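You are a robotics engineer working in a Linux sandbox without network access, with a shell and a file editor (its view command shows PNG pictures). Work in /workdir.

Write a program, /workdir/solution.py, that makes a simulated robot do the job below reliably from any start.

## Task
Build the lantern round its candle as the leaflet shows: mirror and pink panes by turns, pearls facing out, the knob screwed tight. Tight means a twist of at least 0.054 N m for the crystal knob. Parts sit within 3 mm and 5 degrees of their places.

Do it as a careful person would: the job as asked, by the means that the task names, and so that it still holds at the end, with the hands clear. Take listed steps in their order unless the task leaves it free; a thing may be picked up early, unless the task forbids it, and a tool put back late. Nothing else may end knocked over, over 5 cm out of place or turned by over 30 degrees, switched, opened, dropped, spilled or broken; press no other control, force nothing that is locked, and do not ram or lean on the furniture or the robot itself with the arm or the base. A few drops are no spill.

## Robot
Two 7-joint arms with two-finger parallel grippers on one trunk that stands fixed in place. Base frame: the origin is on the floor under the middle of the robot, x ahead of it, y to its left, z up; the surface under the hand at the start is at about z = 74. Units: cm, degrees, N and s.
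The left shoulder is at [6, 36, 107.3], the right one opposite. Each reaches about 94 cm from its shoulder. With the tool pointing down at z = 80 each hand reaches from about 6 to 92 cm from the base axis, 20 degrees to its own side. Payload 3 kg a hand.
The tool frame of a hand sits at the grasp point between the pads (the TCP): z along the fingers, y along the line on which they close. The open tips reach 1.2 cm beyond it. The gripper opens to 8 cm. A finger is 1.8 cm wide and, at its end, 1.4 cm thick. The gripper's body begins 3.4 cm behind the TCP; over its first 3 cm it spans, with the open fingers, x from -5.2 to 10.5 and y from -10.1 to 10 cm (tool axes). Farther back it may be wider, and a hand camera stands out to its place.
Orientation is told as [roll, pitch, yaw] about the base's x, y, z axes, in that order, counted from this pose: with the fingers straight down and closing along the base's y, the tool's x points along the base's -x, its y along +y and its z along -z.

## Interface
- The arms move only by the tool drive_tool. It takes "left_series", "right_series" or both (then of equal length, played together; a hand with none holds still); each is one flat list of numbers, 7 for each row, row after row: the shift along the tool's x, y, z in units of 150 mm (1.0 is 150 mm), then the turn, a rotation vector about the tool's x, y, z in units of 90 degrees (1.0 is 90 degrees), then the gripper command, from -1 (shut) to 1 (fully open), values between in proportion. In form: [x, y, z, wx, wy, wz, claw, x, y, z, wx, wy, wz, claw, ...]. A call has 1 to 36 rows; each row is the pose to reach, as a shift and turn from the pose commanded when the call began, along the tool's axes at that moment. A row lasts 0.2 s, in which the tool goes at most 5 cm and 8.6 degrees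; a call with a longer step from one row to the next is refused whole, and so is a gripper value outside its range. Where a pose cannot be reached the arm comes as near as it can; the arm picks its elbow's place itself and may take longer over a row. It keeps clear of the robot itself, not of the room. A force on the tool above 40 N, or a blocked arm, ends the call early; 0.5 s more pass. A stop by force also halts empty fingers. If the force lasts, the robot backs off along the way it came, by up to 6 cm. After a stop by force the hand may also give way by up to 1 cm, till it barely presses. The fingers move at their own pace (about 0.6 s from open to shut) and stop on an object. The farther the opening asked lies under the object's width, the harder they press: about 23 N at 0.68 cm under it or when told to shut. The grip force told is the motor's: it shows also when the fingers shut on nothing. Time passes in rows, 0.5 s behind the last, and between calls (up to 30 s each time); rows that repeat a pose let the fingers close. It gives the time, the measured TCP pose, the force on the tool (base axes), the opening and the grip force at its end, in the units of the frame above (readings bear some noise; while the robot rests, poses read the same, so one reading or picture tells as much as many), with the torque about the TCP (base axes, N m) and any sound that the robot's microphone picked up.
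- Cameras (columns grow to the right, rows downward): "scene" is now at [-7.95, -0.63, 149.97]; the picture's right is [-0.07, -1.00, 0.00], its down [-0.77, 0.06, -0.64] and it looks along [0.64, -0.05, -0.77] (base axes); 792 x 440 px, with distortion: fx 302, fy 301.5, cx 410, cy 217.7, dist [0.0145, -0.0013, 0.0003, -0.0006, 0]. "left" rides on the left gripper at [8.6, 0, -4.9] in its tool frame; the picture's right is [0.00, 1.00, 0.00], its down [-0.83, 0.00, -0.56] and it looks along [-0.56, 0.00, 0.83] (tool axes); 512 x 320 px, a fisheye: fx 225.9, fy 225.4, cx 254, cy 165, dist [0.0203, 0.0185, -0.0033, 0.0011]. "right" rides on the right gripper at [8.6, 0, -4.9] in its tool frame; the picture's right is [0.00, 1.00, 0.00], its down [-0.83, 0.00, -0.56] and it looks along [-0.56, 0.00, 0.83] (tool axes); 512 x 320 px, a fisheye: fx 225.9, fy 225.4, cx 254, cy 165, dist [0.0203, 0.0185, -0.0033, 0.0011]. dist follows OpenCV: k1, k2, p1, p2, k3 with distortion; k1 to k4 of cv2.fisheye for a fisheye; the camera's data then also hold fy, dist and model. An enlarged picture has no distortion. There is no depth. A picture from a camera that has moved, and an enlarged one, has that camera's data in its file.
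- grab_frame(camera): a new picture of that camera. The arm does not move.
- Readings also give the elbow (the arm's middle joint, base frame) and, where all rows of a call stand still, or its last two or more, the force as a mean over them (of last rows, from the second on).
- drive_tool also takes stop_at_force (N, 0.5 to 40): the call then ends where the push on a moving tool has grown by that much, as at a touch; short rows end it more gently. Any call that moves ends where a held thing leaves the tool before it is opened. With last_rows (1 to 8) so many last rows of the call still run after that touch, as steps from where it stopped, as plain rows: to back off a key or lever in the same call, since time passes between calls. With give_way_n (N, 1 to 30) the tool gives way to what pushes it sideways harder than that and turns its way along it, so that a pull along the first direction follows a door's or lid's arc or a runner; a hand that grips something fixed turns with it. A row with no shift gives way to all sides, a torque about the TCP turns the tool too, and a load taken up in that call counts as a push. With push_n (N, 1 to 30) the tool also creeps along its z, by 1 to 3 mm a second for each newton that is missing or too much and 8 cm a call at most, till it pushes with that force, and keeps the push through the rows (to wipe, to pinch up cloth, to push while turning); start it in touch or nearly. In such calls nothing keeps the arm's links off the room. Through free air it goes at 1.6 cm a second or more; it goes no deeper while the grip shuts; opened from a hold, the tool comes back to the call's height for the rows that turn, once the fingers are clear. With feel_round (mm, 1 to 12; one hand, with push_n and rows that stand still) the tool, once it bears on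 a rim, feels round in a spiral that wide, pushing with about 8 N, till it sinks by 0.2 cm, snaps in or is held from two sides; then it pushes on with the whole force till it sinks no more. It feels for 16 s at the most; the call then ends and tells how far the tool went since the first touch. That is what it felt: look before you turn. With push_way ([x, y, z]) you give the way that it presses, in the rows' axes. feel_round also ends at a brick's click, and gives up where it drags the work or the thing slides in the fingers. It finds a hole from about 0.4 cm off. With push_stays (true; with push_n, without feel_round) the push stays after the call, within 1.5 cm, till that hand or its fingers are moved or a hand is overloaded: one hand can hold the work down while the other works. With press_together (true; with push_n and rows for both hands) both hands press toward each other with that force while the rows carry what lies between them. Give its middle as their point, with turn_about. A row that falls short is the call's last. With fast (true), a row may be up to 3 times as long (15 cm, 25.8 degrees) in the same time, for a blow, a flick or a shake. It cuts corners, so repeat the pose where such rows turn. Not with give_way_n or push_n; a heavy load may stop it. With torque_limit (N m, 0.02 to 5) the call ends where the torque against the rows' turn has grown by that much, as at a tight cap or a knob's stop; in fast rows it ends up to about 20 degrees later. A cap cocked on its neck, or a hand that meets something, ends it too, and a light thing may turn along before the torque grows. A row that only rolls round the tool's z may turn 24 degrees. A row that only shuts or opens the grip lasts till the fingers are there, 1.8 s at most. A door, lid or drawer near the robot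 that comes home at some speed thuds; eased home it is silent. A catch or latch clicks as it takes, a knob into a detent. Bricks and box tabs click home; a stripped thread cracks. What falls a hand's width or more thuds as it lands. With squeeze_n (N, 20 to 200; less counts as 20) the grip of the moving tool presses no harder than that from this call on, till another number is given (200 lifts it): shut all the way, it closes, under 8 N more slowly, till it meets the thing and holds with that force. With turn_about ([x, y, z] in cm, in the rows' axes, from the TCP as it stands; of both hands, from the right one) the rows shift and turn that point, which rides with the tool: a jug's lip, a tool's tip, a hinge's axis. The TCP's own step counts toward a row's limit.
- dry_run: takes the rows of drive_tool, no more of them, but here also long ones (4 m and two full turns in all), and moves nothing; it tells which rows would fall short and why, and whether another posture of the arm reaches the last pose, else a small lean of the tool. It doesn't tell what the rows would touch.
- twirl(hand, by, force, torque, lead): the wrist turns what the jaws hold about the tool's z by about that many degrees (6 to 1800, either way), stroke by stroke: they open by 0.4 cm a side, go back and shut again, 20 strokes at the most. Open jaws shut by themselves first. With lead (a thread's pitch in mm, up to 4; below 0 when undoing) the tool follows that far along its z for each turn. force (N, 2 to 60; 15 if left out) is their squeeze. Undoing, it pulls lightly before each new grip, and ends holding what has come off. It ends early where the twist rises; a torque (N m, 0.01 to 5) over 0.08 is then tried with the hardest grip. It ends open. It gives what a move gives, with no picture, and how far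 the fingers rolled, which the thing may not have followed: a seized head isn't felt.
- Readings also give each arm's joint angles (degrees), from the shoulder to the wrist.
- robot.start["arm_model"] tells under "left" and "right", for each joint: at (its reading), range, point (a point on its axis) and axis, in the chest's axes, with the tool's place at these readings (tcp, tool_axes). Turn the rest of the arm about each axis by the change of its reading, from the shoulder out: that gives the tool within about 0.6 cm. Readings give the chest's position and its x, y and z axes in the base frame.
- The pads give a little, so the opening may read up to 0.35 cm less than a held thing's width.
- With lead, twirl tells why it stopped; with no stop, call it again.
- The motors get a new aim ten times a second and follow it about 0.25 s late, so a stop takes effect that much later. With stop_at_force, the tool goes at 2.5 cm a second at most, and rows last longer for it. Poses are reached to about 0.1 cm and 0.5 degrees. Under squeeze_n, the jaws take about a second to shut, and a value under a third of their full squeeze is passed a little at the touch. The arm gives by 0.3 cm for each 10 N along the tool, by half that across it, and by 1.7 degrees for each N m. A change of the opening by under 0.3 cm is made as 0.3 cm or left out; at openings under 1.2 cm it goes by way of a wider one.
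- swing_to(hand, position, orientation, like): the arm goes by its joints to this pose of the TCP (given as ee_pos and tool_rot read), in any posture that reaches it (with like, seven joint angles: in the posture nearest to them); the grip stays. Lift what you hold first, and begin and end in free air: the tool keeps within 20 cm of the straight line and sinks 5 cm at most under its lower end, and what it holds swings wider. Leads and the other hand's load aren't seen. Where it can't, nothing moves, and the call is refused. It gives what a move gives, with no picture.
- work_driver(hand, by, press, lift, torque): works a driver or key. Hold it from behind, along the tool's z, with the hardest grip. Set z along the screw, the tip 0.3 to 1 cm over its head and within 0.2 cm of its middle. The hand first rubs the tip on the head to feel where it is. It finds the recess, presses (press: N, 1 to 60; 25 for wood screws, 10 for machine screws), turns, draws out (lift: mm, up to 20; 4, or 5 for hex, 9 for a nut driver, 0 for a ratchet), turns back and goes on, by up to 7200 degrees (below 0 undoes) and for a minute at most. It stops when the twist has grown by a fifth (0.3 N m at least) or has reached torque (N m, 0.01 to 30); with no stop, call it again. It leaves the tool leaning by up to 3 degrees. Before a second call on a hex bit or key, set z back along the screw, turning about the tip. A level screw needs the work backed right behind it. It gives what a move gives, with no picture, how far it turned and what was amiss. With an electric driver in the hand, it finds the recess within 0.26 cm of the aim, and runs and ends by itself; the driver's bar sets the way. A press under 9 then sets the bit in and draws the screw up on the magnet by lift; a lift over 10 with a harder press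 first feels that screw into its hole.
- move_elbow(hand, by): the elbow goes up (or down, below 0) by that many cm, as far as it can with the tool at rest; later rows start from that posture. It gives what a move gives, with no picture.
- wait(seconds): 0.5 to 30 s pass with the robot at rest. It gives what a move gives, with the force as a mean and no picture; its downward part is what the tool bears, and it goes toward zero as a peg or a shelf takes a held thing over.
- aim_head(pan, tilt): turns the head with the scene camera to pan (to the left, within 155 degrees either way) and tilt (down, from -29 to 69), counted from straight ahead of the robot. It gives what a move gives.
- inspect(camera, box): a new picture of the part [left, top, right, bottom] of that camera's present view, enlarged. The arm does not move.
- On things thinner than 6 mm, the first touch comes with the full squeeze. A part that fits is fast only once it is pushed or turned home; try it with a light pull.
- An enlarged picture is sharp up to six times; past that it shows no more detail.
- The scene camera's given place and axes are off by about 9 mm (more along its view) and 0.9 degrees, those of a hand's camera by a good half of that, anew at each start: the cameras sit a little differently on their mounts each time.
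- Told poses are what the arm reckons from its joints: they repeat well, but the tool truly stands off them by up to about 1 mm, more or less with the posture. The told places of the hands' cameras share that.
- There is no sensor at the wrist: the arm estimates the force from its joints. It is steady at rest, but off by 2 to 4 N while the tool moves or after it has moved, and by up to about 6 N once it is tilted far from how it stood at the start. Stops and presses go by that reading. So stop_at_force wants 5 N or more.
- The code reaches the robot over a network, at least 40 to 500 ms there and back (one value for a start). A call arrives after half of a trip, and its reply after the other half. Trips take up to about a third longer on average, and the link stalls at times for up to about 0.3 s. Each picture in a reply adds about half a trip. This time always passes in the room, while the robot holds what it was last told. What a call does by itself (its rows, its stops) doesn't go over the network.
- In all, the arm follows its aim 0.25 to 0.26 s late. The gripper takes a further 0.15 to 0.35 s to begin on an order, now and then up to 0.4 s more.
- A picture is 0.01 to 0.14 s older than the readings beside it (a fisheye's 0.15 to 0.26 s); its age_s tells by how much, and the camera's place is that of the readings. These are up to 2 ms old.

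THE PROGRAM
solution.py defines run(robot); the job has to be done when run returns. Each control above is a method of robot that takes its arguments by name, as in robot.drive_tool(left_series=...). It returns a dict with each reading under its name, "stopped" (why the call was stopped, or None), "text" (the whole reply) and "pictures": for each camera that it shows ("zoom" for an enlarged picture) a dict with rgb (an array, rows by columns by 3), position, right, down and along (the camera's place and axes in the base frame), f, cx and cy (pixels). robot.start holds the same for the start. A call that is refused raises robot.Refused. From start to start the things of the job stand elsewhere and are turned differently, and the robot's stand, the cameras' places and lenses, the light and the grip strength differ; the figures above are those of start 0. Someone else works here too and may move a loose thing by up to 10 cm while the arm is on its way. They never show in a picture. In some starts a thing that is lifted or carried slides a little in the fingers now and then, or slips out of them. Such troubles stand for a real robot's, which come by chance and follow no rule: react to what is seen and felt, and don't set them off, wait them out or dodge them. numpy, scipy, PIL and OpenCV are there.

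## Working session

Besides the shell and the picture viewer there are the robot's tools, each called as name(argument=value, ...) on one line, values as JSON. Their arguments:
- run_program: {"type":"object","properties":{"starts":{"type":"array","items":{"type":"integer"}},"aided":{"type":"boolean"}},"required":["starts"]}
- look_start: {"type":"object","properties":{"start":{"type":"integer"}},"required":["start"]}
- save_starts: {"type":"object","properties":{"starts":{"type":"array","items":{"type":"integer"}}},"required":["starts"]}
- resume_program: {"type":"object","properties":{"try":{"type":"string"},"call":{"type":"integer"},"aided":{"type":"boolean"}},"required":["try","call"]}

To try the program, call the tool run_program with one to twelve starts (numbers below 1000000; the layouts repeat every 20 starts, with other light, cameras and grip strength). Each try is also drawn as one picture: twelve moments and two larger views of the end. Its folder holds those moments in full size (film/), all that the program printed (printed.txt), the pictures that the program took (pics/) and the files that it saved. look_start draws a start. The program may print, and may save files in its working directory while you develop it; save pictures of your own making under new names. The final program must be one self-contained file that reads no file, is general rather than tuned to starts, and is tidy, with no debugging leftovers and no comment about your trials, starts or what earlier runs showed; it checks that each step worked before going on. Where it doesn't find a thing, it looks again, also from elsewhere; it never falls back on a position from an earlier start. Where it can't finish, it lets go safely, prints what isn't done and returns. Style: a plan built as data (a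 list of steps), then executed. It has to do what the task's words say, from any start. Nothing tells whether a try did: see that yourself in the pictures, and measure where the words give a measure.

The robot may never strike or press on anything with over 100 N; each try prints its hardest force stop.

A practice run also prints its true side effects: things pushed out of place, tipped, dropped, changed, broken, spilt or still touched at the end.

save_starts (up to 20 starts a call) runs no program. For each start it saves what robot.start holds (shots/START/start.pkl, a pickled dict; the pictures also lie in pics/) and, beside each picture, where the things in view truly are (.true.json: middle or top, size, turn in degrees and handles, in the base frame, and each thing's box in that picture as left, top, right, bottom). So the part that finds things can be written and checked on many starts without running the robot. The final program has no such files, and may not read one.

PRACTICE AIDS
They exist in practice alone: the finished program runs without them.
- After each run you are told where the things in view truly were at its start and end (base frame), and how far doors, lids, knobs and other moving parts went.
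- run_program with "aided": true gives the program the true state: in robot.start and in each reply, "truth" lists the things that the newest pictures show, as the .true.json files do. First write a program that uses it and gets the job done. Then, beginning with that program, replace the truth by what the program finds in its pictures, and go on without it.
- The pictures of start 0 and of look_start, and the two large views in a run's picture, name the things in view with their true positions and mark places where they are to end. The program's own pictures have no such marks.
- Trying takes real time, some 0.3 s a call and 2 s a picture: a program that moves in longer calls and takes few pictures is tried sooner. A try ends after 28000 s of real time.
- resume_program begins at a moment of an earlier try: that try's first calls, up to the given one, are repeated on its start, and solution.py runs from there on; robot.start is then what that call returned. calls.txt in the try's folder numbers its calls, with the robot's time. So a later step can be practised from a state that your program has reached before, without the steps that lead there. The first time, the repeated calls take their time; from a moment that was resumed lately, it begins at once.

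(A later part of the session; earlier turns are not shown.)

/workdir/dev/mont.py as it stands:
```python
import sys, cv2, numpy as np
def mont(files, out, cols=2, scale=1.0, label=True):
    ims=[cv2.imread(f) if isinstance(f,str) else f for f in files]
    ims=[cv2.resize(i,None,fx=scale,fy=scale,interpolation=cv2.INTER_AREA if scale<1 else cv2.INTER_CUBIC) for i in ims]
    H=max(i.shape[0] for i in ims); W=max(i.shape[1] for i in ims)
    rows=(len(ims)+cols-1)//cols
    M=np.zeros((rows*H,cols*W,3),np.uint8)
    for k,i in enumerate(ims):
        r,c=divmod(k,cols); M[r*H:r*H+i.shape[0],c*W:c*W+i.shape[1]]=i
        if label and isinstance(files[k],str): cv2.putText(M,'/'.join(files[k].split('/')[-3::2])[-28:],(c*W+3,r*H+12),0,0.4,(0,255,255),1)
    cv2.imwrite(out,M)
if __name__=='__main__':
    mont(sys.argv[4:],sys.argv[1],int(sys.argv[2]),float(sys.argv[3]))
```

```bash
cd /workdir && cat src/0*.py src/1_geometry.py src/2_shapes.py
```

```text
"""Build the mirror lantern: candle, three mirror panes, three pink panes, roof, knob.

Parts are found by fitting edge models to enlarged pictures. One hand carries a part while the
other hand's camera checks how it hangs in the fingers and where it has to go.
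Units: cm, degrees, N. Poses are 4 x 4 matrices in the base frame.
"""
from dataclasses import dataclass, replace
from itertools import product

import cv2
import numpy as np
from scipy.optimize import least_squares
from scipy.spatial.transform import Rotation

# ------------------------------------------------------------------ geometry

X, Y, Z = np.eye(3)
TAN30 = np.tan(np.pi / 6)
STAR = np.array([way / np.linalg.norm(way) for way in product((-1, 0, 1), repeat=3) if any(way)])


def shift(x=0.0, y=0.0, z=0.0):
    matrix = np.eye(4)
    matrix[:3, 3] = x, y, z
    return matrix


def turn(x=0.0, y=0.0, z=0.0):
    """The turn by a rotation vector in degrees."""
    matrix = np.eye(4)
    matrix[:3, :3] = Rotation.from_rotvec([x, y, z], degrees=True).as_matrix()
    return matrix


def nudge(six):
    return shift(*six[:3]) @ turn(*six[3:])


def six_of(pose):
    return np.r_[pose[:3, 3], Rotation.from_matrix(pose[:3, :3]).as_rotvec(degrees=True)]


def between(first, second):
    """The second pose as seen from the first."""
    return np.linalg.solve(first, second)


def carry(pose, points):
    return np.asarray(points, float) @ pose[:3, :3].T + pose[:3, 3]


def place_of(pose):
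    return pose[:3, 3].copy()


def placed(pose, place):
    moved = pose.copy()
    moved[:3, 3] = place
    return moved


def heading(vector):
    return np.degrees(np.arctan2(vector[1], vector[0]))


def toward(angle):
    return turn(z=angle)[:3, 0]


def tilt_of(pose):
    return np.degrees(np.arccos(np.clip(pose[2, 2], -1, 1)))


def wrap(angle, period=360.0):
    return (angle + period / 2) % period - period / 2


def unit(vector):
    return vector / (np.linalg.norm(vector, axis=-1, keepdims=True) + 1e-12)


def grid(reach, cell):
    """Offsets out to a reach along x, y and z, one to a cell."""
    steps = [np.arange(-round(side / cell), round(side / cell) + 1) * cell for side in reach]
    return np.stack(np.meshgrid(*steps), -1).reshape(-1, 3)


def apart(first, second):
    """The distance between two poses and the angle between their z axes."""
    return np.linalg.norm(place_of(first) - place_of(second)), tilt_of(between(first, second))


def prism(outline, low, high):
    """A convex upright solid as rows of outward planes (normal, offset)."""
    outline = np.array(outline, float)[:, :2]
    sides = np.roll(outline, -1, 0) - outline
    normals = unit(np.c_[sides[:, 1], -sides[:, 0]])
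    normals *= np.sign(((outline - outline.mean(0)) * normals).sum(1))[:, None]
    walls = np.c_[normals, np.zeros(len(outline)), (normals * outline).sum(1)]
    return np.r_[walls, [[0, 0, 1, high], [0, 0, -1, -low]]]


def block(x0, x1, y0, y1, z0, z1):
    return prism([(x0, y0), (x1, y0), (x1, y1), (x0, y1)], z0, z1)


def carry_solids(pose, solids):
    turned = [planes[:, :3] @ pose[:3, :3].T for planes in solids]
    return [np.c_[normals, planes[:, 3] + normals @ pose[:3, 3]] for normals, planes in zip(turned, solids)]


def hidden(points, eye, solids):
    """Which points have a solid between themselves and the eye."""
    found = np.zeros(len(points), bool)
    for planes in solids:
        room = planes[:, 3] - 0.03 - points @ planes[:, :3].T
        rate = (eye - points) @ planes[:, :3].T
        cut = room / np.where(np.abs(rate) < 1e-9, 1e-9, rate)
        found |= np.where(rate < 0, cut, 0).max(1) < np.where(rate >= 0, cut, 1).min(1)
    return found


# ------------------------------------------------------------------ the parts

TABLE = 74.0            # about; the hand cameras measure it
MAT = 1.0               # thickness of the mat under candle, roof and knob
PLATE, FLOOR = 1.0, 1.2     # rim of the frame's base plate, and the level that candle and panes stand on
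POST_TOP = 10.0
GROOVE = 4.8            # from the frame's axis to the middle of a pane
CANDLE_RADIUS, CANDLE_HEIGHT, FLAME_TOP = 2.25, 7.15, 8.7
PANE_WIDTH, PANE_HEIGHT, PANE_THICKNESS = 4.6, 10.6, 0.32
STAND_TOP, STAND_FLOOR = 2.6, 0.6
STAND_SLOTS = [(x, y) for y in (-6, 0, 6) for x in (-4, 4)]
EAVE = 2.8              # the roof's frame lies at its eaves, this far over its foot
BOSS_WIDTH, BOSS_FOOT, BOSS_TOP, STUD_TOP = 2.8, 2.2, 4.0, 4.9
BALL_RADIUS, COLLAR_RADIUS, KNOB_FOOT = 1.37, 0.88, 2.35    # the knob's frame lies in its ball
KNOB_LEAN = 80.0        # of a knob that lies on its side


def circle(radius, z, count):
    angles = np.linspace(0, 2 * np.pi, count, endpoint=False)
    points = np.c_[radius * np.cos(angles), radius * np.sin(angles), np.full(count, float(z))]
    return points, np.c_[-np.sin(angles), np.cos(angles), np.zeros(count)]


def hexagon(apothem, z):
    return circle(apothem / np.cos(np.pi / 6), z, 6)[0]


def rectangle(x, y, width, depth, z):
    return np.array([(x + a * width / 2, y + b * depth / 2, z) for a, b in ((-1, -1), (1, -1), (1, 1), (-1, 1))])


class Shape:
    """A part's edges in its own frame, and the convex solids that hide some of them.

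    An edge sample is a row of point, direction and contrast. Contrast is 1 where the picture
    gets brighter across the edge, -1 where it gets darker and 0 where that is not known.
    """

    def __init__(self, radius, low, high, rests=(), blur=0.035):
        self.radius, self.low, self.high = radius, low, high
        self.rests = rests          # the ways in which it may stand or lie on the table
        self.blur = blur            # how far its true edges may be from the samples
        self.samples = np.zeros((0, 7))
        self.solids, self.cylinders, self.balls = [], [], []

    @staticmethod
    def rows(points, directions, contrast=0):
        return np.c_[points, np.broadcast_to(directions, points.shape), np.full(len(points), contrast)]

    def line(self, start, end, count, contrast=0):
        start, end = np.array(start, float), np.array(end, float)
        points = start + (0.05 + 0.9 * (np.arange(count)[:, None] + 0.5) / count) * (end - start)
        self.samples = np.r_[self.samples, self.rows(points, unit(end - start), contrast)]

    def loop(self, corners, spacing):
        for start, end in zip(corners, np.roll(corners, -1, 0)):
            self.line(start, end, max(1, round(np.linalg.norm(end - start) / spacing)))

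    def ring(self, radius, z, count, pose=np.eye(4)):
        points, directions = circle(radius, z, count)
        self.samples = np.r_[self.samples, self.rows(carry(pose, points), directions @ pose[:3, :3].T)]

    def edges(self, eye):
        """The samples that an eye at this place sees, the outlines of round forms included."""
        rows = [self.samples]
        for radius, low, high, count in self.cylinders:
            spread = np.degrees(np.arccos(min(1, radius / (np.hypot(*eye[:2]) + 1e-9))))
            for side in (spread, -spread):
                foot = radius * toward(heading(eye) + side)
                rows.append(self.rows(foot + np.linspace(low, high, count)[:, None] * Z, Z))
        for centre, radius, count, cut in self.balls:
            sight = unit(eye - centre)
            across = unit(np.cross(sight, X if abs(sight[0]) < 0.9 else Y))
            axes = np.array([across, np.cross(sight, across), sight])
            ahead = radius ** 2 / np.linalg.norm(eye - centre)
            points, directions = circle(np.sqrt(radius ** 2 - ahead ** 2), ahead, count)
            outline = self.rows(centre + points @ axes, directions @ axes)
            rows.append(outline[outline[:, :3] @ cut[:3] < cut[3]])
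        rows = np.vstack(rows)
        return rows[~hidden(rows[:, :3], eye, self.solids)]


def frame_shape():
    """Six posts on a plate; each post is an inner and an outer lip with a groove between."""
    shape, gap = Shape(6.9, 0, POST_TOP, [turn(z=yaw) for yaw in range(0, 60, 6)]), 1.9
    inner, outer = 4.3, 5.305
    for side in range(6):
        def at(out, along, z, side=side):
            return carry(turn(z=30 + 60 * side), (out, along, z))
        for way in (1, -1):
            for out, count, contrast in ((inner, 3, 1), (4.43, 3, -1), (5.17, 5, 1), (outer, 5, -1)):
                shape.line(at(out, way * gap, POST_TOP), at(out, way * out * TAN30, POST_TOP), count, contrast * way)
            for out, top, count in ((inner, 9.8, 8), (outer, 9.8, 8), (4.615, 9.1, 4), (4.99, 9.1, 4)):
                shape.line(at(out, way * gap, PLATE + 0.3), at(out, way * gap, top), count)
            shape.line(at(outer, way * gap, PLATE), at(outer, way * outer * TAN30, PLATE), 2)
            corners = ((inner, gap), (outer, gap), (outer, outer * TAN30), (inner, inner * TAN30))
            shape.solids.append(prism([at(out, way * along, 0) for out, along in corners], PLATE, POST_TOP))
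        shape.line(at(outer, outer * TAN30, PLATE + 0.3), at(outer, outer * TAN30, 9.8), 8)
    shape.loop(hexagon(6.0, PLATE), 0.6)
    shape.ring(2.64, 1.55, 24)
    return shape


def stand_shape():
    shape = Shape(12.0, 0, STAND_TOP, [turn(z=yaw) for yaw in range(0, 180, 4)])
    shape.loop(rectangle(0, 0, 16, 18, STAND_TOP), 0.5)
    for x, y in STAND_SLOTS:
        shape.loop(rectangle(x, y, 4.72, 0.4, STAND_TOP), 0.8)
    shape.solids.append(block(-8, 8, -9, 9, 0, STAND_TOP))
    return shape


def candle_shape():
    shape = Shape(CANDLE_RADIUS, 0, FLAME_TOP, [shift(z=MAT), shift()])
    shape.ring(CANDLE_RADIUS, CANDLE_HEIGHT - 0.03, 48)
    shape.ring(CANDLE_RADIUS - 0.01, 0, 48)
    shape.cylinders.append((CANDLE_RADIUS + 0.01, 0.3, CANDLE_HEIGHT - 0.3, 20))
    shape.solids.append(prism(circle(CANDLE_RADIUS, 0, 16)[0], 0, CANDLE_HEIGHT))
    return shape


def pane_shape(outline=False, border=False, pearls=False, opaque=False):
    """The pane's frame lies in its middle, x along its width; the pearls are on its -y face."""
    half_x, half_y, half_z = PANE_WIDTH / 2, PANE_THICKNESS / 2, PANE_HEIGHT / 2
    shape, upright = Shape(half_x, -half_z, half_z), turn(x=90)
    for y in (-half_y, half_y):
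        if outline:
            shape.loop(carry(upright, rectangle(0, 0, PANE_WIDTH, PANE_HEIGHT, -y)), 0.4)
        if border:
            shape.loop(carry(upright, rectangle(0, 0, PANE_WIDTH - 1.2, PANE_HEIGHT - 1.2, -y)), 0.8)
    for z in (-1.8, 0, 1.8) if pearls else ():
        shape.ring(0.49, half_y, 16, shift(z=z) @ upright)
        shape.balls.append((np.array([0, -0.06, z]), 0.5, 28, np.array([0, 1, 0, -half_y - 0.03])))
        shape.solids.append(np.r_[np.c_[STAR, 0.43 + STAR @ (0, -0.06, z)], [[0, 1, 0, -half_y + 0.03]]])
    if opaque:
        shape.solids.append(block(-half_x, half_x, -half_y, half_y, -half_z, half_z))
    return shape


def roof_shape():
    shape = Shape(6.9, -EAVE, STUD_TOP, [shift(z=EAVE + 0.7) @ turn(z=yaw) for yaw in range(0, 60, 6)])
    eaves, foot, top = hexagon(5.91, 0), hexagon(BOSS_WIDTH / 2, BOSS_FOOT), hexagon(BOSS_WIDTH / 2, BOSS_TOP)
    shape.loop(eaves, 0.45)
    shape.loop(foot, 0.45)
    shape.loop(top, 0.25)
    for eave, low, high in zip(eaves, foot, top):
        shape.line(eave, low, 8)
        shape.line(low, high, 4)
        shape.line(eave, eave - 2.0 * Z, 4)
    shape.cylinders.append((0.295, BOSS_TOP + 0.1, STUD_TOP - 0.3, 4))
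    slopes = unit(np.cross(np.roll(eaves, -1, 0) - eaves, foot - eaves))
    body = np.r_[prism(eaves, -2.2, BOSS_FOOT), np.c_[slopes, (slopes * eaves).sum(1)]]
    shape.solids += [body, prism(top, BOSS_FOOT, BOSS_TOP)]
    return shape


def knob_shape():
    upright = [shift(z=KNOB_FOOT)]
    lying = [shift(z=1.3) @ turn(z=yaw) @ turn(y=KNOB_LEAN) for yaw in range(0, 360, 15)]
    rests = [shift(z=height) @ rest for height in (MAT, 0) for rest in upright + lying]
    shape = Shape(1.6, -KNOB_FOOT, BALL_RADIUS, rests, blur=0.07)
    shape.balls.append((np.zeros(3), BALL_RADIUS, 48, np.array([0, 0, -1, 1.05])))
    shape.cylinders.append((COLLAR_RADIUS, 0.1 - KNOB_FOOT, -1.3, 10))
    shape.ring(COLLAR_RADIUS - 0.01, -KNOB_FOOT, 36)
    shape.solids += [prism(circle(COLLAR_RADIUS, 0, 16)[0], -KNOB_FOOT, -1.0),
                     np.c_[STAR, np.full(len(STAR), 0.88 * BALL_RADIUS)]]
    return shape


def gripper_solids(opening):
    """Palm, pads and fingers in the tool frame, a little larger than they are."""
    half = opening / 2
    solids = [block(-5.3, 3.0, -10.2, 10.2, -12, -3.3)]
    for way in (1, -1):
        solids.append(block(-1, 1, way * (half - 0.05), way * (half + 1.55), -0.8, 1.3))
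        solids.append(block(-1.1, 1.1, way * (half + 0.8), way * (half + 2.3), -2.0, -0.5))
        solids.append(block(-1.2, 1.2, way * (half + 1.3), way * (half + 2.9), -3.4, -1.5))
    return solids


SHAPES = {
    "frame": frame_shape(), "stand": stand_shape(), "candle": candle_shape(), "roof": roof_shape(),
    "knob": knob_shape(),
    "mirror pane": pane_shape(outline=True, border=True, pearls=True, opaque=True),
    "pink pane": pane_shape(outline=True, pearls=True),
    "border": pane_shape(border=True, opaque=True),
    "pearls": pane_shape(pearls=True),
}


@dataclass(eq=False)
class Part:
    """A part, its pose and how well the pictures bear that pose out."""
    kind: str
    pose: np.ndarray
    doubt: tuple = (0,) * 6     # of the pose, along and about the part's own axes
    share: float = 0.0          # of its visible edge samples, those that lie on an edge in the pictures
    count: int = 0              # visible edge samples

    @property
    def shape(self):
        return SHAPES[self.kind]

    @property
    def place(self):
        return place_of(self.pose)

    def solids(self):
        return carry_solids(self.pose, self.shape.solids)

    def hull(self, margin=0.0):
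        """Points on a drum round the part."""
        shape = self.shape
        rims = [circle(shape.radius + margin, z, 8)[0] for z in (shape.low - margin, shape.high + margin)]
        return carry(self.pose, np.vstack(rims))


def solids_of(parts):
    return [solid for part in parts for solid in part.solids()]

cat: 'src/0*.py': No such file or directory
```

```bash
cd /workdir && cat src/3_vision.py
```

```text
# ------------------------------------------------------------------ vision

BINS = 12               # edge directions that the search tells apart
WORK_X, WORK_Y = (22, 88), (-62, 56)        # the part of the table that the hands can work on


def camera_pose(picture):
    axes = np.array([picture["right"], picture["down"], picture["along"]]).T
    pose = shift(*picture["position"])
    pose[:3, :3] = Rotation.from_matrix(axes).as_matrix()
    return pose


class Camera:
    """A camera's lens, and how it truly sits compared with what is told."""

    def __init__(self, name, picture):
        self.name, self.lens, self.error = name, picture, np.eye(4)
        self.doubt = 1.5        # of the places that it sees, till its error has been measured

    def box(self, told, points):
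        """The part of the plain picture that shows these points."""
        lens, k = self.lens, self.lens["dist"]
        x, y, z = carry(np.linalg.inv(told @ self.error), points).T
        off = np.hypot(x, y) + 1e-9
        if lens["model"] == "fisheye":
            angle = np.arctan2(off, z)
            scale = angle * np.polyval([k[3], k[2], k[1], k[0], 1], angle ** 2) / off
        else:
            scale = np.polyval([k[1], k[0], 1], (off / z) ** 2) / z
        pixels = np.c_[lens["cx"] + lens["f"] * x * scale, lens["cy"] + lens["fy"] * y * scale]
        size = np.array(lens["rgb"].shape[1::-1])
        low = np.clip(pixels.min(0), 0, size - 24)
        return [int(edge) for edge in (*low, *np.clip(pixels.max(0), low + 24, size))]


class View:
    """An enlarged picture, with the solids that stood in the way when it was taken."""

    def __init__(self, picture, camera, screens=()):
        self.camera, self.told, self.screens = camera, camera_pose(picture), list(screens)
        self.focal, self.centre = picture["f"], np.array([picture["cx"], picture["cy"]])
        self.rgb = picture["rgb"]
        self.size = np.array(self.rgb.shape[1::-1])
        self.image = cv2.GaussianBlur(16 * np.sqrt(self.rgb.astype(np.float32) + 8), (0, 0), 0.8)
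        self.maps = {}

    @property
    def pose(self):
        return self.told @ self.camera.error

    def pixels(self, points):
        """Where points given in the camera's own frame show."""
        return self.centre + self.focal * points[..., :2] / np.maximum(points[..., 2:], 0.1)

    def scale(self, place):
        """Pixels to a centimetre at a place."""
        return self.focal / np.linalg.norm(place - place_of(self.pose))

    def outline(self, shape, pose, screens=()):
        """A part's visible samples, their places in the camera's frame and their picture normals."""
        eye, seen = place_of(self.pose), between(self.pose, pose)
        rows = shape.edges(carry(np.linalg.inv(pose), eye))
        rows = rows[~hidden(carry(pose, rows[:, :3]), eye, [*self.screens, *screens])]
        points = carry(seen, rows[:, :3])
        along = unit(self.pixels(carry(seen, rows[:, :3] + 0.01 * rows[:, 3:6])) - self.pixels(points))
        return rows, points, np.c_[-along[:, 1], along[:, 0]]

    def edge_maps(self, spread):
        """For each direction, the evidence of an edge within so many pixels, less the clutter there."""
        if not self.maps:
            dx, dy = (cv2.Sobel(self.image, cv2.CV_32F, *order) / 8 for order in ((1, 0), (0, 1)))
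            best = (dx * dx + dy * dy).argmax(2)[..., None]
            dx, dy = (np.take_along_axis(slope, best, 2)[..., 0] for slope in (dx, dy))
            size, angle = np.hypot(dx, dy), np.arctan2(dy, dx)
            grain = 2.5 * np.median(size) + 0.3
            strength = np.clip((size - grain) / (size + 2 * grain), 0, 1)
            self.maps[0] = [strength * np.cos(angle - b * np.pi / BINS) ** 16 for b in range(BINS)]
        if spread not in self.maps:
            disc = cv2.getStructuringElement(cv2.MORPH_ELLIPSE, (2 * spread + 1,) * 2)
            maps = np.array([cv2.dilate(layer, disc) for layer in self.maps[0]])
            maps[:, [0, -1]] = maps[:, :, [0, -1]] = 0
            self.maps[spread] = maps - 0.6 * maps.mean(0)
        return self.maps[spread]

    def nearest_edges(self, pixels, normals, contrast, reach):
        """How far along its normal each sample finds an edge, and that edge's strength."""
        steps = np.arange(-reach - 1, reach + 1.01, 0.5)
        profile = 0
        for aside in (-1.5, 0, 1.5):
            start = pixels + aside * np.c_[-normals[:, 1], normals[:, 0]]
            at = (start[:, None] + steps[:, None] * normals[:, None]).astype(np.float32)
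            profile += cv2.remap(self.image, at[..., 0], at[..., 1], cv2.INTER_LINEAR,
                                 borderMode=cv2.BORDER_REPLICATE) / 3
        slope, steps = profile[:, 2:] - profile[:, :-2], steps[2:-2]
        size = np.sqrt((slope ** 2).mean(2)) * (contrast[:, None] * slope.mean(2) >= 0)
        before, here, after = size[:, :-2], size[:, 1:-1], size[:, 2:]
        merit = (here >= before) * (here > after) * np.sqrt(here) * np.exp(-(steps / reach) ** 2)
        pick = np.arange(len(pixels)), merit.argmax(1)
        fine = 0.25 * (before - after)[pick] / np.minimum((before - 2 * here + after)[pick], -1e-6)
        return steps[pick[1]] + fine, here[pick] * (merit[pick] > 0)


def search(views, shape, poses, offsets, cell, screens=(), samples=160):
    """Try each pose moved by each offset; returns (score, pose) of each pose's best offset, best first."""
    found = []
    for pose in poses:
        scores = np.zeros(len(offsets))
        for view in views:
            _, points, normals = view.outline(shape, pose, screens)
            if len(points) < 12:
                continue
            some = np.unique(np.linspace(0, len(points) - 1, samples).astype(int))
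            maps = view.edge_maps(max(1, round(0.6 * cell * view.scale(place_of(pose)))))
            bins = np.round(np.arctan2(*normals[some].T[::-1]) / np.pi * BINS).astype(np.int32) % BINS
            moves = (offsets @ view.pose[:3, :3]).astype(np.float32)
            x, y, z = (moves[:, None, k] + points[some, k].astype(np.float32) for k in range(3))
            zoom = np.float32(view.focal) / np.maximum(z, 0.1)
            column, row = (np.clip(side * zoom + np.float32(middle + 0.5), 0, size - 1).astype(np.int32)
                           for side, middle, size in zip((x, y), view.centre, view.size))
            scores += maps.take((bins * view.size[1] + row) * view.size[0] + column).mean(1) / len(views)
        found.append((scores.max(), shift(*offsets[scores.argmax()]) @ pose))
    return sorted(found, key=lambda item: -item[0])


def edge_terms(view, part, screens, reach):
    """Rows of miss, weight, tolerance and hit limit (pixels), then slopes by the part's and the camera's pose."""
    rows, points, normals = view.outline(part.shape, part.pose, screens)
    pixels = view.pixels(points)
    inside = ((pixels > 4) & (pixels < view.size - 5)).all(1)
    rows, points, normals, pixels = rows[inside], points[inside], normals[inside], pixels[inside]
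    if not len(rows):
        return np.zeros((0, 16))
    scale = view.scale(part.place)
    reach = max(2, round(max(reach, 1.5 * part.shape.blur) * scale))
    offset, strength = view.nearest_edges(pixels, normals, rows[:, 6], reach)
    pull = np.c_[normals, -(normals * points[:, :2]).sum(1) / points[:, 2]] * view.focal / points[:, 2:]
    push = pull @ between(view.pose, part.pose)[:3, :3]
    limits = np.tile([reach / 4, max(1.0, part.shape.blur * scale)], (len(rows), 1))
    return np.c_[-offset, np.minimum(strength / 6, 1) * (strength > 1.2), limits,
                 push, np.radians(np.cross(rows[:, :3], push)), -pull, np.radians(np.cross(pull, points))]


def fit(views, parts, screens=(), reach=0.2, camera=None, camera_doubt=(0,) * 6):
    """Pull the parts' poses (and one camera's error) onto the pictures' edges, each within its doubt."""
    parts = [replace(part) for part in parts]
    doubt = np.concatenate([*(part.doubt for part in parts), camera_doubt]).astype(float)
    free, total = doubt > 0, np.zeros(len(doubt))
    stiffness = (3 / doubt[free]) ** 2
    for width in np.r_[np.geomspace(reach, 0.06, 5), 0.05, 0.05] if free.any() else [0.06]:
        blocks = []
        for (index, part), view in product(enumerate(parts), views):
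            terms = edge_terms(view, part, [*screens, *solids_of(p for p in parts if p is not part)], width)
            slopes = np.zeros((len(terms), len(doubt)))
            slopes[:, 6 * index:6 * index + 6] = terms[:, 4:10]
            slopes[:, -6:] = terms[:, 10:] * (view.camera is camera)
            blocks.append(np.c_[np.full(len(terms), index), terms[:, :4], slopes[:, free]])
        rows = np.vstack(blocks)
        (owner, misses, weights, tolerance, limit), slopes = rows[:, :5].T, rows[:, 5:]
        step = np.zeros(len(doubt))
        for _ in range(6):
            left = misses + slopes @ step[free]
            trust = weights / (tolerance ** 2 + left ** 2)
            step[free] = -np.linalg.solve(slopes.T @ (slopes * trust[:, None]) + np.diag(stiffness),
                                          slopes.T @ (trust * misses) + stiffness * total[free])
        total += step
        for index, part in enumerate(parts):
            part.pose = part.pose @ nudge(step[6 * index:6 * index + 6])
            hits = ((np.abs(left) < limit) & (weights > 0))[owner == index]
            part.share, part.count = hits.sum() / max(12, len(hits)), len(hits)
        if camera:
            camera.error = camera.error @ nudge(step[-6:])
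    return parts


def borne_out(view, part, screens=()):
    """The share of a part's edges that one picture shows at its pose."""
    return fit([view], [replace(part, doubt=(0,) * 6)], screens)[0].share


def home_in(views, part, screens=()):
    """Search the part's doubt from coarse to fine, then fit it."""
    shape, doubt = part.shape, np.array(part.doubt, float)
    doubt[:3] += max(view.camera.doubt for view in views)
    size = max(shape.radius, shape.high, -shape.low)
    cell = max(0.1, doubt[:3].max() / 8, np.radians(doubt[3:].max()) * size / 4)
    offsets, turned = np.zeros(3), np.zeros(3)
    reach = doubt[:3]
    while True:
        for _ in range(2):
            steps = np.degrees(cell / size) * np.vstack([np.zeros(3), *(k * np.eye(3) for k in (1, -1, 2, -2))])
            turns = [step for step in turned + steps if (np.abs(step) <= doubt[3:] + 1e-6).all()]
            tried = offsets + grid(reach, cell)
            tried = tried[(np.abs(tried) <= doubt[:3] + cell / 2).all(1)]
            poses = [part.pose @ turn(*step) for step in turns]
            best = search(views, shape, poses, tried @ part.pose[:3, :3].T, cell, screens)[0][1]
            offsets, turned = np.split(six_of(between(part.pose, best)), 2)
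            reach = np.full(3, 3 * cell)
        if cell <= 0.1:
            return fit(views, [replace(part, pose=best, doubt=doubt)], screens, 0.15)[0]
        cell = max(0.1, cell / 2)
        reach = np.full(3, 4 * cell)


def scan(view, kind, level, screens=(), count=3):
    """The likeliest poses of a part that rests somewhere on the table in a picture, at distinct places."""
    shape, eye = SHAPES[kind], place_of(view.pose)
    tile = (eye[2] - level) / 4
    cell = np.clip(shape.radius / 6, 0.25, 0.5)
    found = []
    for x, y in product(np.arange(*WORK_X, tile) + tile / 2, np.arange(*WORK_Y, tile) + tile / 2):
        seen = carry(np.linalg.inv(view.pose), (x, y, level))
        margin = tile / 2 * view.scale((x, y, level))
        if seen[2] > 0 and (np.abs(view.pixels(seen) - view.size / 2) < view.size / 2 + margin).all():
            poses = [shift(x, y, level) @ rest for rest in shape.rests]
            found += search([view], shape, poses, grid((tile / 2, tile / 2, 0), cell), cell, screens, 120)[:2]
    return distinct(found, count)


def distinct(found, count):
    """The best of some (score, pose) pairs that lie well apart."""
    kept = []
    for score, pose in sorted(found, key=lambda item: -item[0]):
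        if all(apart(pose, other)[0] > 3 for _, other in kept):
            kept.append((score, pose))
    return kept[:count]
```

```bash
cd /workdir && cat src/4_robot.py && cat dev/hook.py dev/tools.py
```

```text
# ------------------------------------------------------------------ the robot

FINGERS_DOWN = np.diag([-1.0, 1.0, -1.0, 1.0])
WRIST_MIDDLE, WRIST_RANGE = -45.0, 164.0        # of the last joint
FULL_OPENING = 8.0


class Trouble(Exception):
    """A step did not work; the text tells what is amiss."""


def tool_at(place, yaw, pitch=0.0):
    """Fingers down; with a pitch above 0 they lean toward the hand's camera."""
    return shift(*place) @ turn(z=yaw) @ turn(y=pitch) @ FINGERS_DOWN


def yaw_and_lean(tool):
    """A tool's turn as a yaw, followed by a lean about a level axis."""
    rotation = tool @ FINGERS_DOWN
    yaw = np.degrees(np.arctan2(rotation[1, 0] - rotation[0, 1], rotation[0, 0] + rotation[1, 1]))
    return yaw, six_of(turn(z=-yaw) @ rotation)[3:]


class Link:
    """The robot with its newest readings."""

    def __init__(self, robot):
        self.robot, self.readings = robot, robot.start

    def call(self, name, **arguments):
        try:
            reply = getattr(self.robot, name)(**arguments)
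        except self.robot.Refused as refusal:
            raise Trouble(f"{name} was refused: {refusal}") from refusal
        if "left_ee_pos" in reply:
            self.readings = reply
        return reply


class Hand:
    def __init__(self, link, side):
        self.link, self.side = link, side
        self.sign = 1 if side == "left" else -1
        self.camera = Camera(side, link.readings["pictures"][side])
        self.mount = between(self.tool, camera_pose(self.camera.lens))
        self.shoulder = np.array(link.readings["arm_model"][side]["point"][0])
        self.aim, self.gap = self.tool, FULL_OPENING

    def reading(self, name):
        return self.link.readings[f"{self.side}_{name}"]

    @property
    def tool(self):
        pose = shift(*self.reading("ee_pos"))
        pose[:3, :3] = Rotation.from_euler("xyz", self.reading("tool_rot"), degrees=True).as_matrix()
        return pose @ FINGERS_DOWN

    @property
    def opening(self):
        return self.reading("opening")

    def solids(self):
        return carry_solids(self.tool, gripper_solids(self.opening))

    def easy_yaw(self, place):
        """The yaw at which the wrist stands in the middle of its range."""
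        return heading(np.asarray(place) - self.shoulder) + self.sign * WRIST_MIDDLE

    def strain(self, tool):
        """How far a pose turns the wrist from the middle of its range."""
        return abs(wrap(yaw_and_lean(tool)[0] - self.easy_yaw(place_of(tool))))

    def path(self, goal, pace):
        """Poses from the present aim to a goal, the wrist turning the way that its range allows."""
        (yaw0, lean0), (yaw1, lean1) = yaw_and_lean(self.aim), yaw_and_lean(goal)
        start, end = place_of(self.aim), place_of(goal)
        easy = self.easy_yaw(start)
        now = easy + self.sign * (self.reading("joint angles")[6] - WRIST_MIDDLE)
        yaw0 = now + wrap(yaw0 - now)
        if abs(wrap(yaw1 - yaw0)) < 10 and np.linalg.norm((end - start)[:2]) < 5:
            yaw1 = yaw0 + wrap(yaw1 - yaw0)
        else:
            yaw1 = self.easy_yaw(end) + wrap(yaw1 - self.easy_yaw(end))
        angle = abs(yaw1 - yaw0) + np.linalg.norm(lean1 - lean0)
        count = int(np.ceil(max(np.linalg.norm(end - start) / pace, angle / min(8, 4 * pace), 1)))
        return [shift(*start + share * (end - start)) @ turn(z=yaw0 + share * (yaw1 - yaw0))
                @ turn(*lean0 + share * (lean1 - lean0)) @ FINGERS_DOWN
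                for share in np.arange(1, count + 1) / count]

    def series(self, poses):
        claw = 2 * self.gap / FULL_OPENING - 1
        rows = [(*six_of(between(self.aim, pose)) / (15, 15, 15, 90, 90, 90), claw) for pose in poses]
        return {f"{self.side}_series": [float(number) for row in rows for number in row]}

    def drive(self, poses, **options):
        """Play poses as rows; returns the reply of the last call made."""
        while poses:
            count = next((k for k, pose in enumerate(poses)
                          if k == 36 or np.linalg.norm(six_of(between(self.aim, pose))[3:]) > 165), len(poses))
            reply = self.link.call("drive_tool", **self.series(poses[:count]), **options)
            self.aim, poses = poses[count - 1], poses[count:]
            miss = six_of(between(self.aim, self.tool))
            if reply["stopped"] or np.linalg.norm(miss[:3]) > 0.5 or np.linalg.norm(miss[3:]) > 1.5:
                self.aim = self.tool
            if reply["stopped"]:
                break
        return reply

    def move(self, goal, pace=4.0, rest=0, **options):
        """Go straight to a goal through free air."""
        poses = self.path(goal, pace)
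        reply = self.drive(poses + poses[-1:] * rest, **options)
        miss = six_of(between(goal, self.tool))
        if reply["stopped"] or np.linalg.norm(miss[:3]) > 1.0 or np.linalg.norm(miss[3:]) > 3:
            raise Trouble(f"the {self.side} hand did not get to {place_of(goal).round()}: {reply['stopped']}")

    def feel(self, goal, force=7.0, pace=0.5):
        """Go toward a goal till something is touched; returns how far short the tool ended."""
        self.drive(self.path(goal, pace), stop_at_force=force)
        return np.linalg.norm(place_of(goal) - place_of(self.tool))

    def travel(self, goal, height, pace=4.0, rest=0):
        """Rise to a safe height, cross over there and come down on the goal."""
        here, there = place_of(self.aim), place_of(goal)
        if here[2] < height - 0.5:
            self.move(placed(self.aim, [*here[:2], height]), pace)
        if there[2] < height - 0.5:
            self.move(placed(goal, [*there[:2], height]), pace)
        self.move(goal, pace, rest)

    def fingers(self, gap):
        """Set the opening; 0 grips as hard as the hand can."""
        self.gap = gap
        self.drive([self.aim] * 3)

    def viewpoint(self, target, distance, yaw, pitch=0.0, angle=26.0):
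        """The tool pose whose camera sees a target at an angle from the fingers' direction."""
        sight = np.array([-np.sin(np.radians(angle)), 0, np.cos(np.radians(angle))])
        return tool_at(target, yaw, pitch) @ shift(*-place_of(self.mount) - distance * sight)




# ================= development hook
import pickle as _pickle, time as _time, traceback as _tb
_run = run
_LOG = []
class _Proxy:
    def __init__(s, r): s._r = r; s.start = r.start; s.Refused = r.Refused; s.n = 0; s.truth = r.start.get('truth')
    def __getattr__(s, name):
        f = getattr(s._r, name)
        def g(**kw):
            s.n += 1
            r = f(**kw)
            q = {k: v for k, v in r.items() if k != 'pictures'}
            q['pictures'] = {c: {k: (cv2.imencode('.png', v)[1] if k == 'rgb' else v) for k, v in p.items()} for c, p in r.get('pictures', {}).items()}
            _LOG.append((name, kw, q))
            if r.get('truth'): s.truth = r['truth']
            if r.get('stopped'): print(f'   [{s.n}] stopped:', r['stopped'])
            extra = [l for l in r.get('text', '').split('\n') if not l.startswith(('time_s', 'left_', 'right_', 'chest', 'head pan', 'left joints allow', 'right joints allow', 'taken')) and 'an f, cx' not in l and l != r.get('stopped')]
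            if extra and name != 'dry_run': print(f'   [{s.n}] {name}:', ' | '.join(extra)[:400])
            return r
        return g
PROXY = None
def run(robot):
    global PROXY
    np.set_printoptions(precision=2, suppress=True, linewidth=170)
    PROXY = _Proxy(robot)
    import sys; _out = sys.stdout; sys.stdout = open('out.txt', 'w', buffering=1)
    try:
        _run(PROXY)
    except Exception:
        print(_tb.format_exc())
    finally:
        _pickle.dump((dict(robot.start), _LOG), open('log.pkl', 'wb'))
import sys,pickle,glob,time; sys.path.insert(0,'/workdir/dev')
import numpy as np, cv2
from lantern import *
from mont import mont
np.set_printoptions(precision=2,suppress=True,linewidth=170)
def load(run):
    d=glob.glob(f'/workdir/runs/{run}*')[0]
    start,log=pickle.load(open(d+'/log.pkl','rb'))
    for n,kw,r in log:
        for p in r['pictures'].values(): p['rgb']=cv2.imdecode(p['rgb'],1)
    return start,log
def overlay(view,items,s=1.0,text=''):
    im=cv2.resize(view.rgb[...,::-1],None,fx=s,fy=s,interpolation=cv2.INTER_CUBIC if s>=1 else cv2.INTER_AREA)
    for k,(shape,pose) in enumerate(items):
        for a in view.pixels(view.outline(shape,pose)[1]):
            if np.abs(a).max()<5000: cv2.circle(im,(int(((a[0]+.5)*s-.5)*16),int(((a[1]+.5)*s-.5)*16)),13,[(0,0,255),(0,255,0),(255,0,0),(255,0,255)][k%4],-1,cv2.LINE_AA,4)
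    cv2.putText(im,text,(3,13),0,.45,(0,255,255),1)
    return im
def tpose(truth,name):
    o=[o for o in truth if name in o['name']][0]; return o
```

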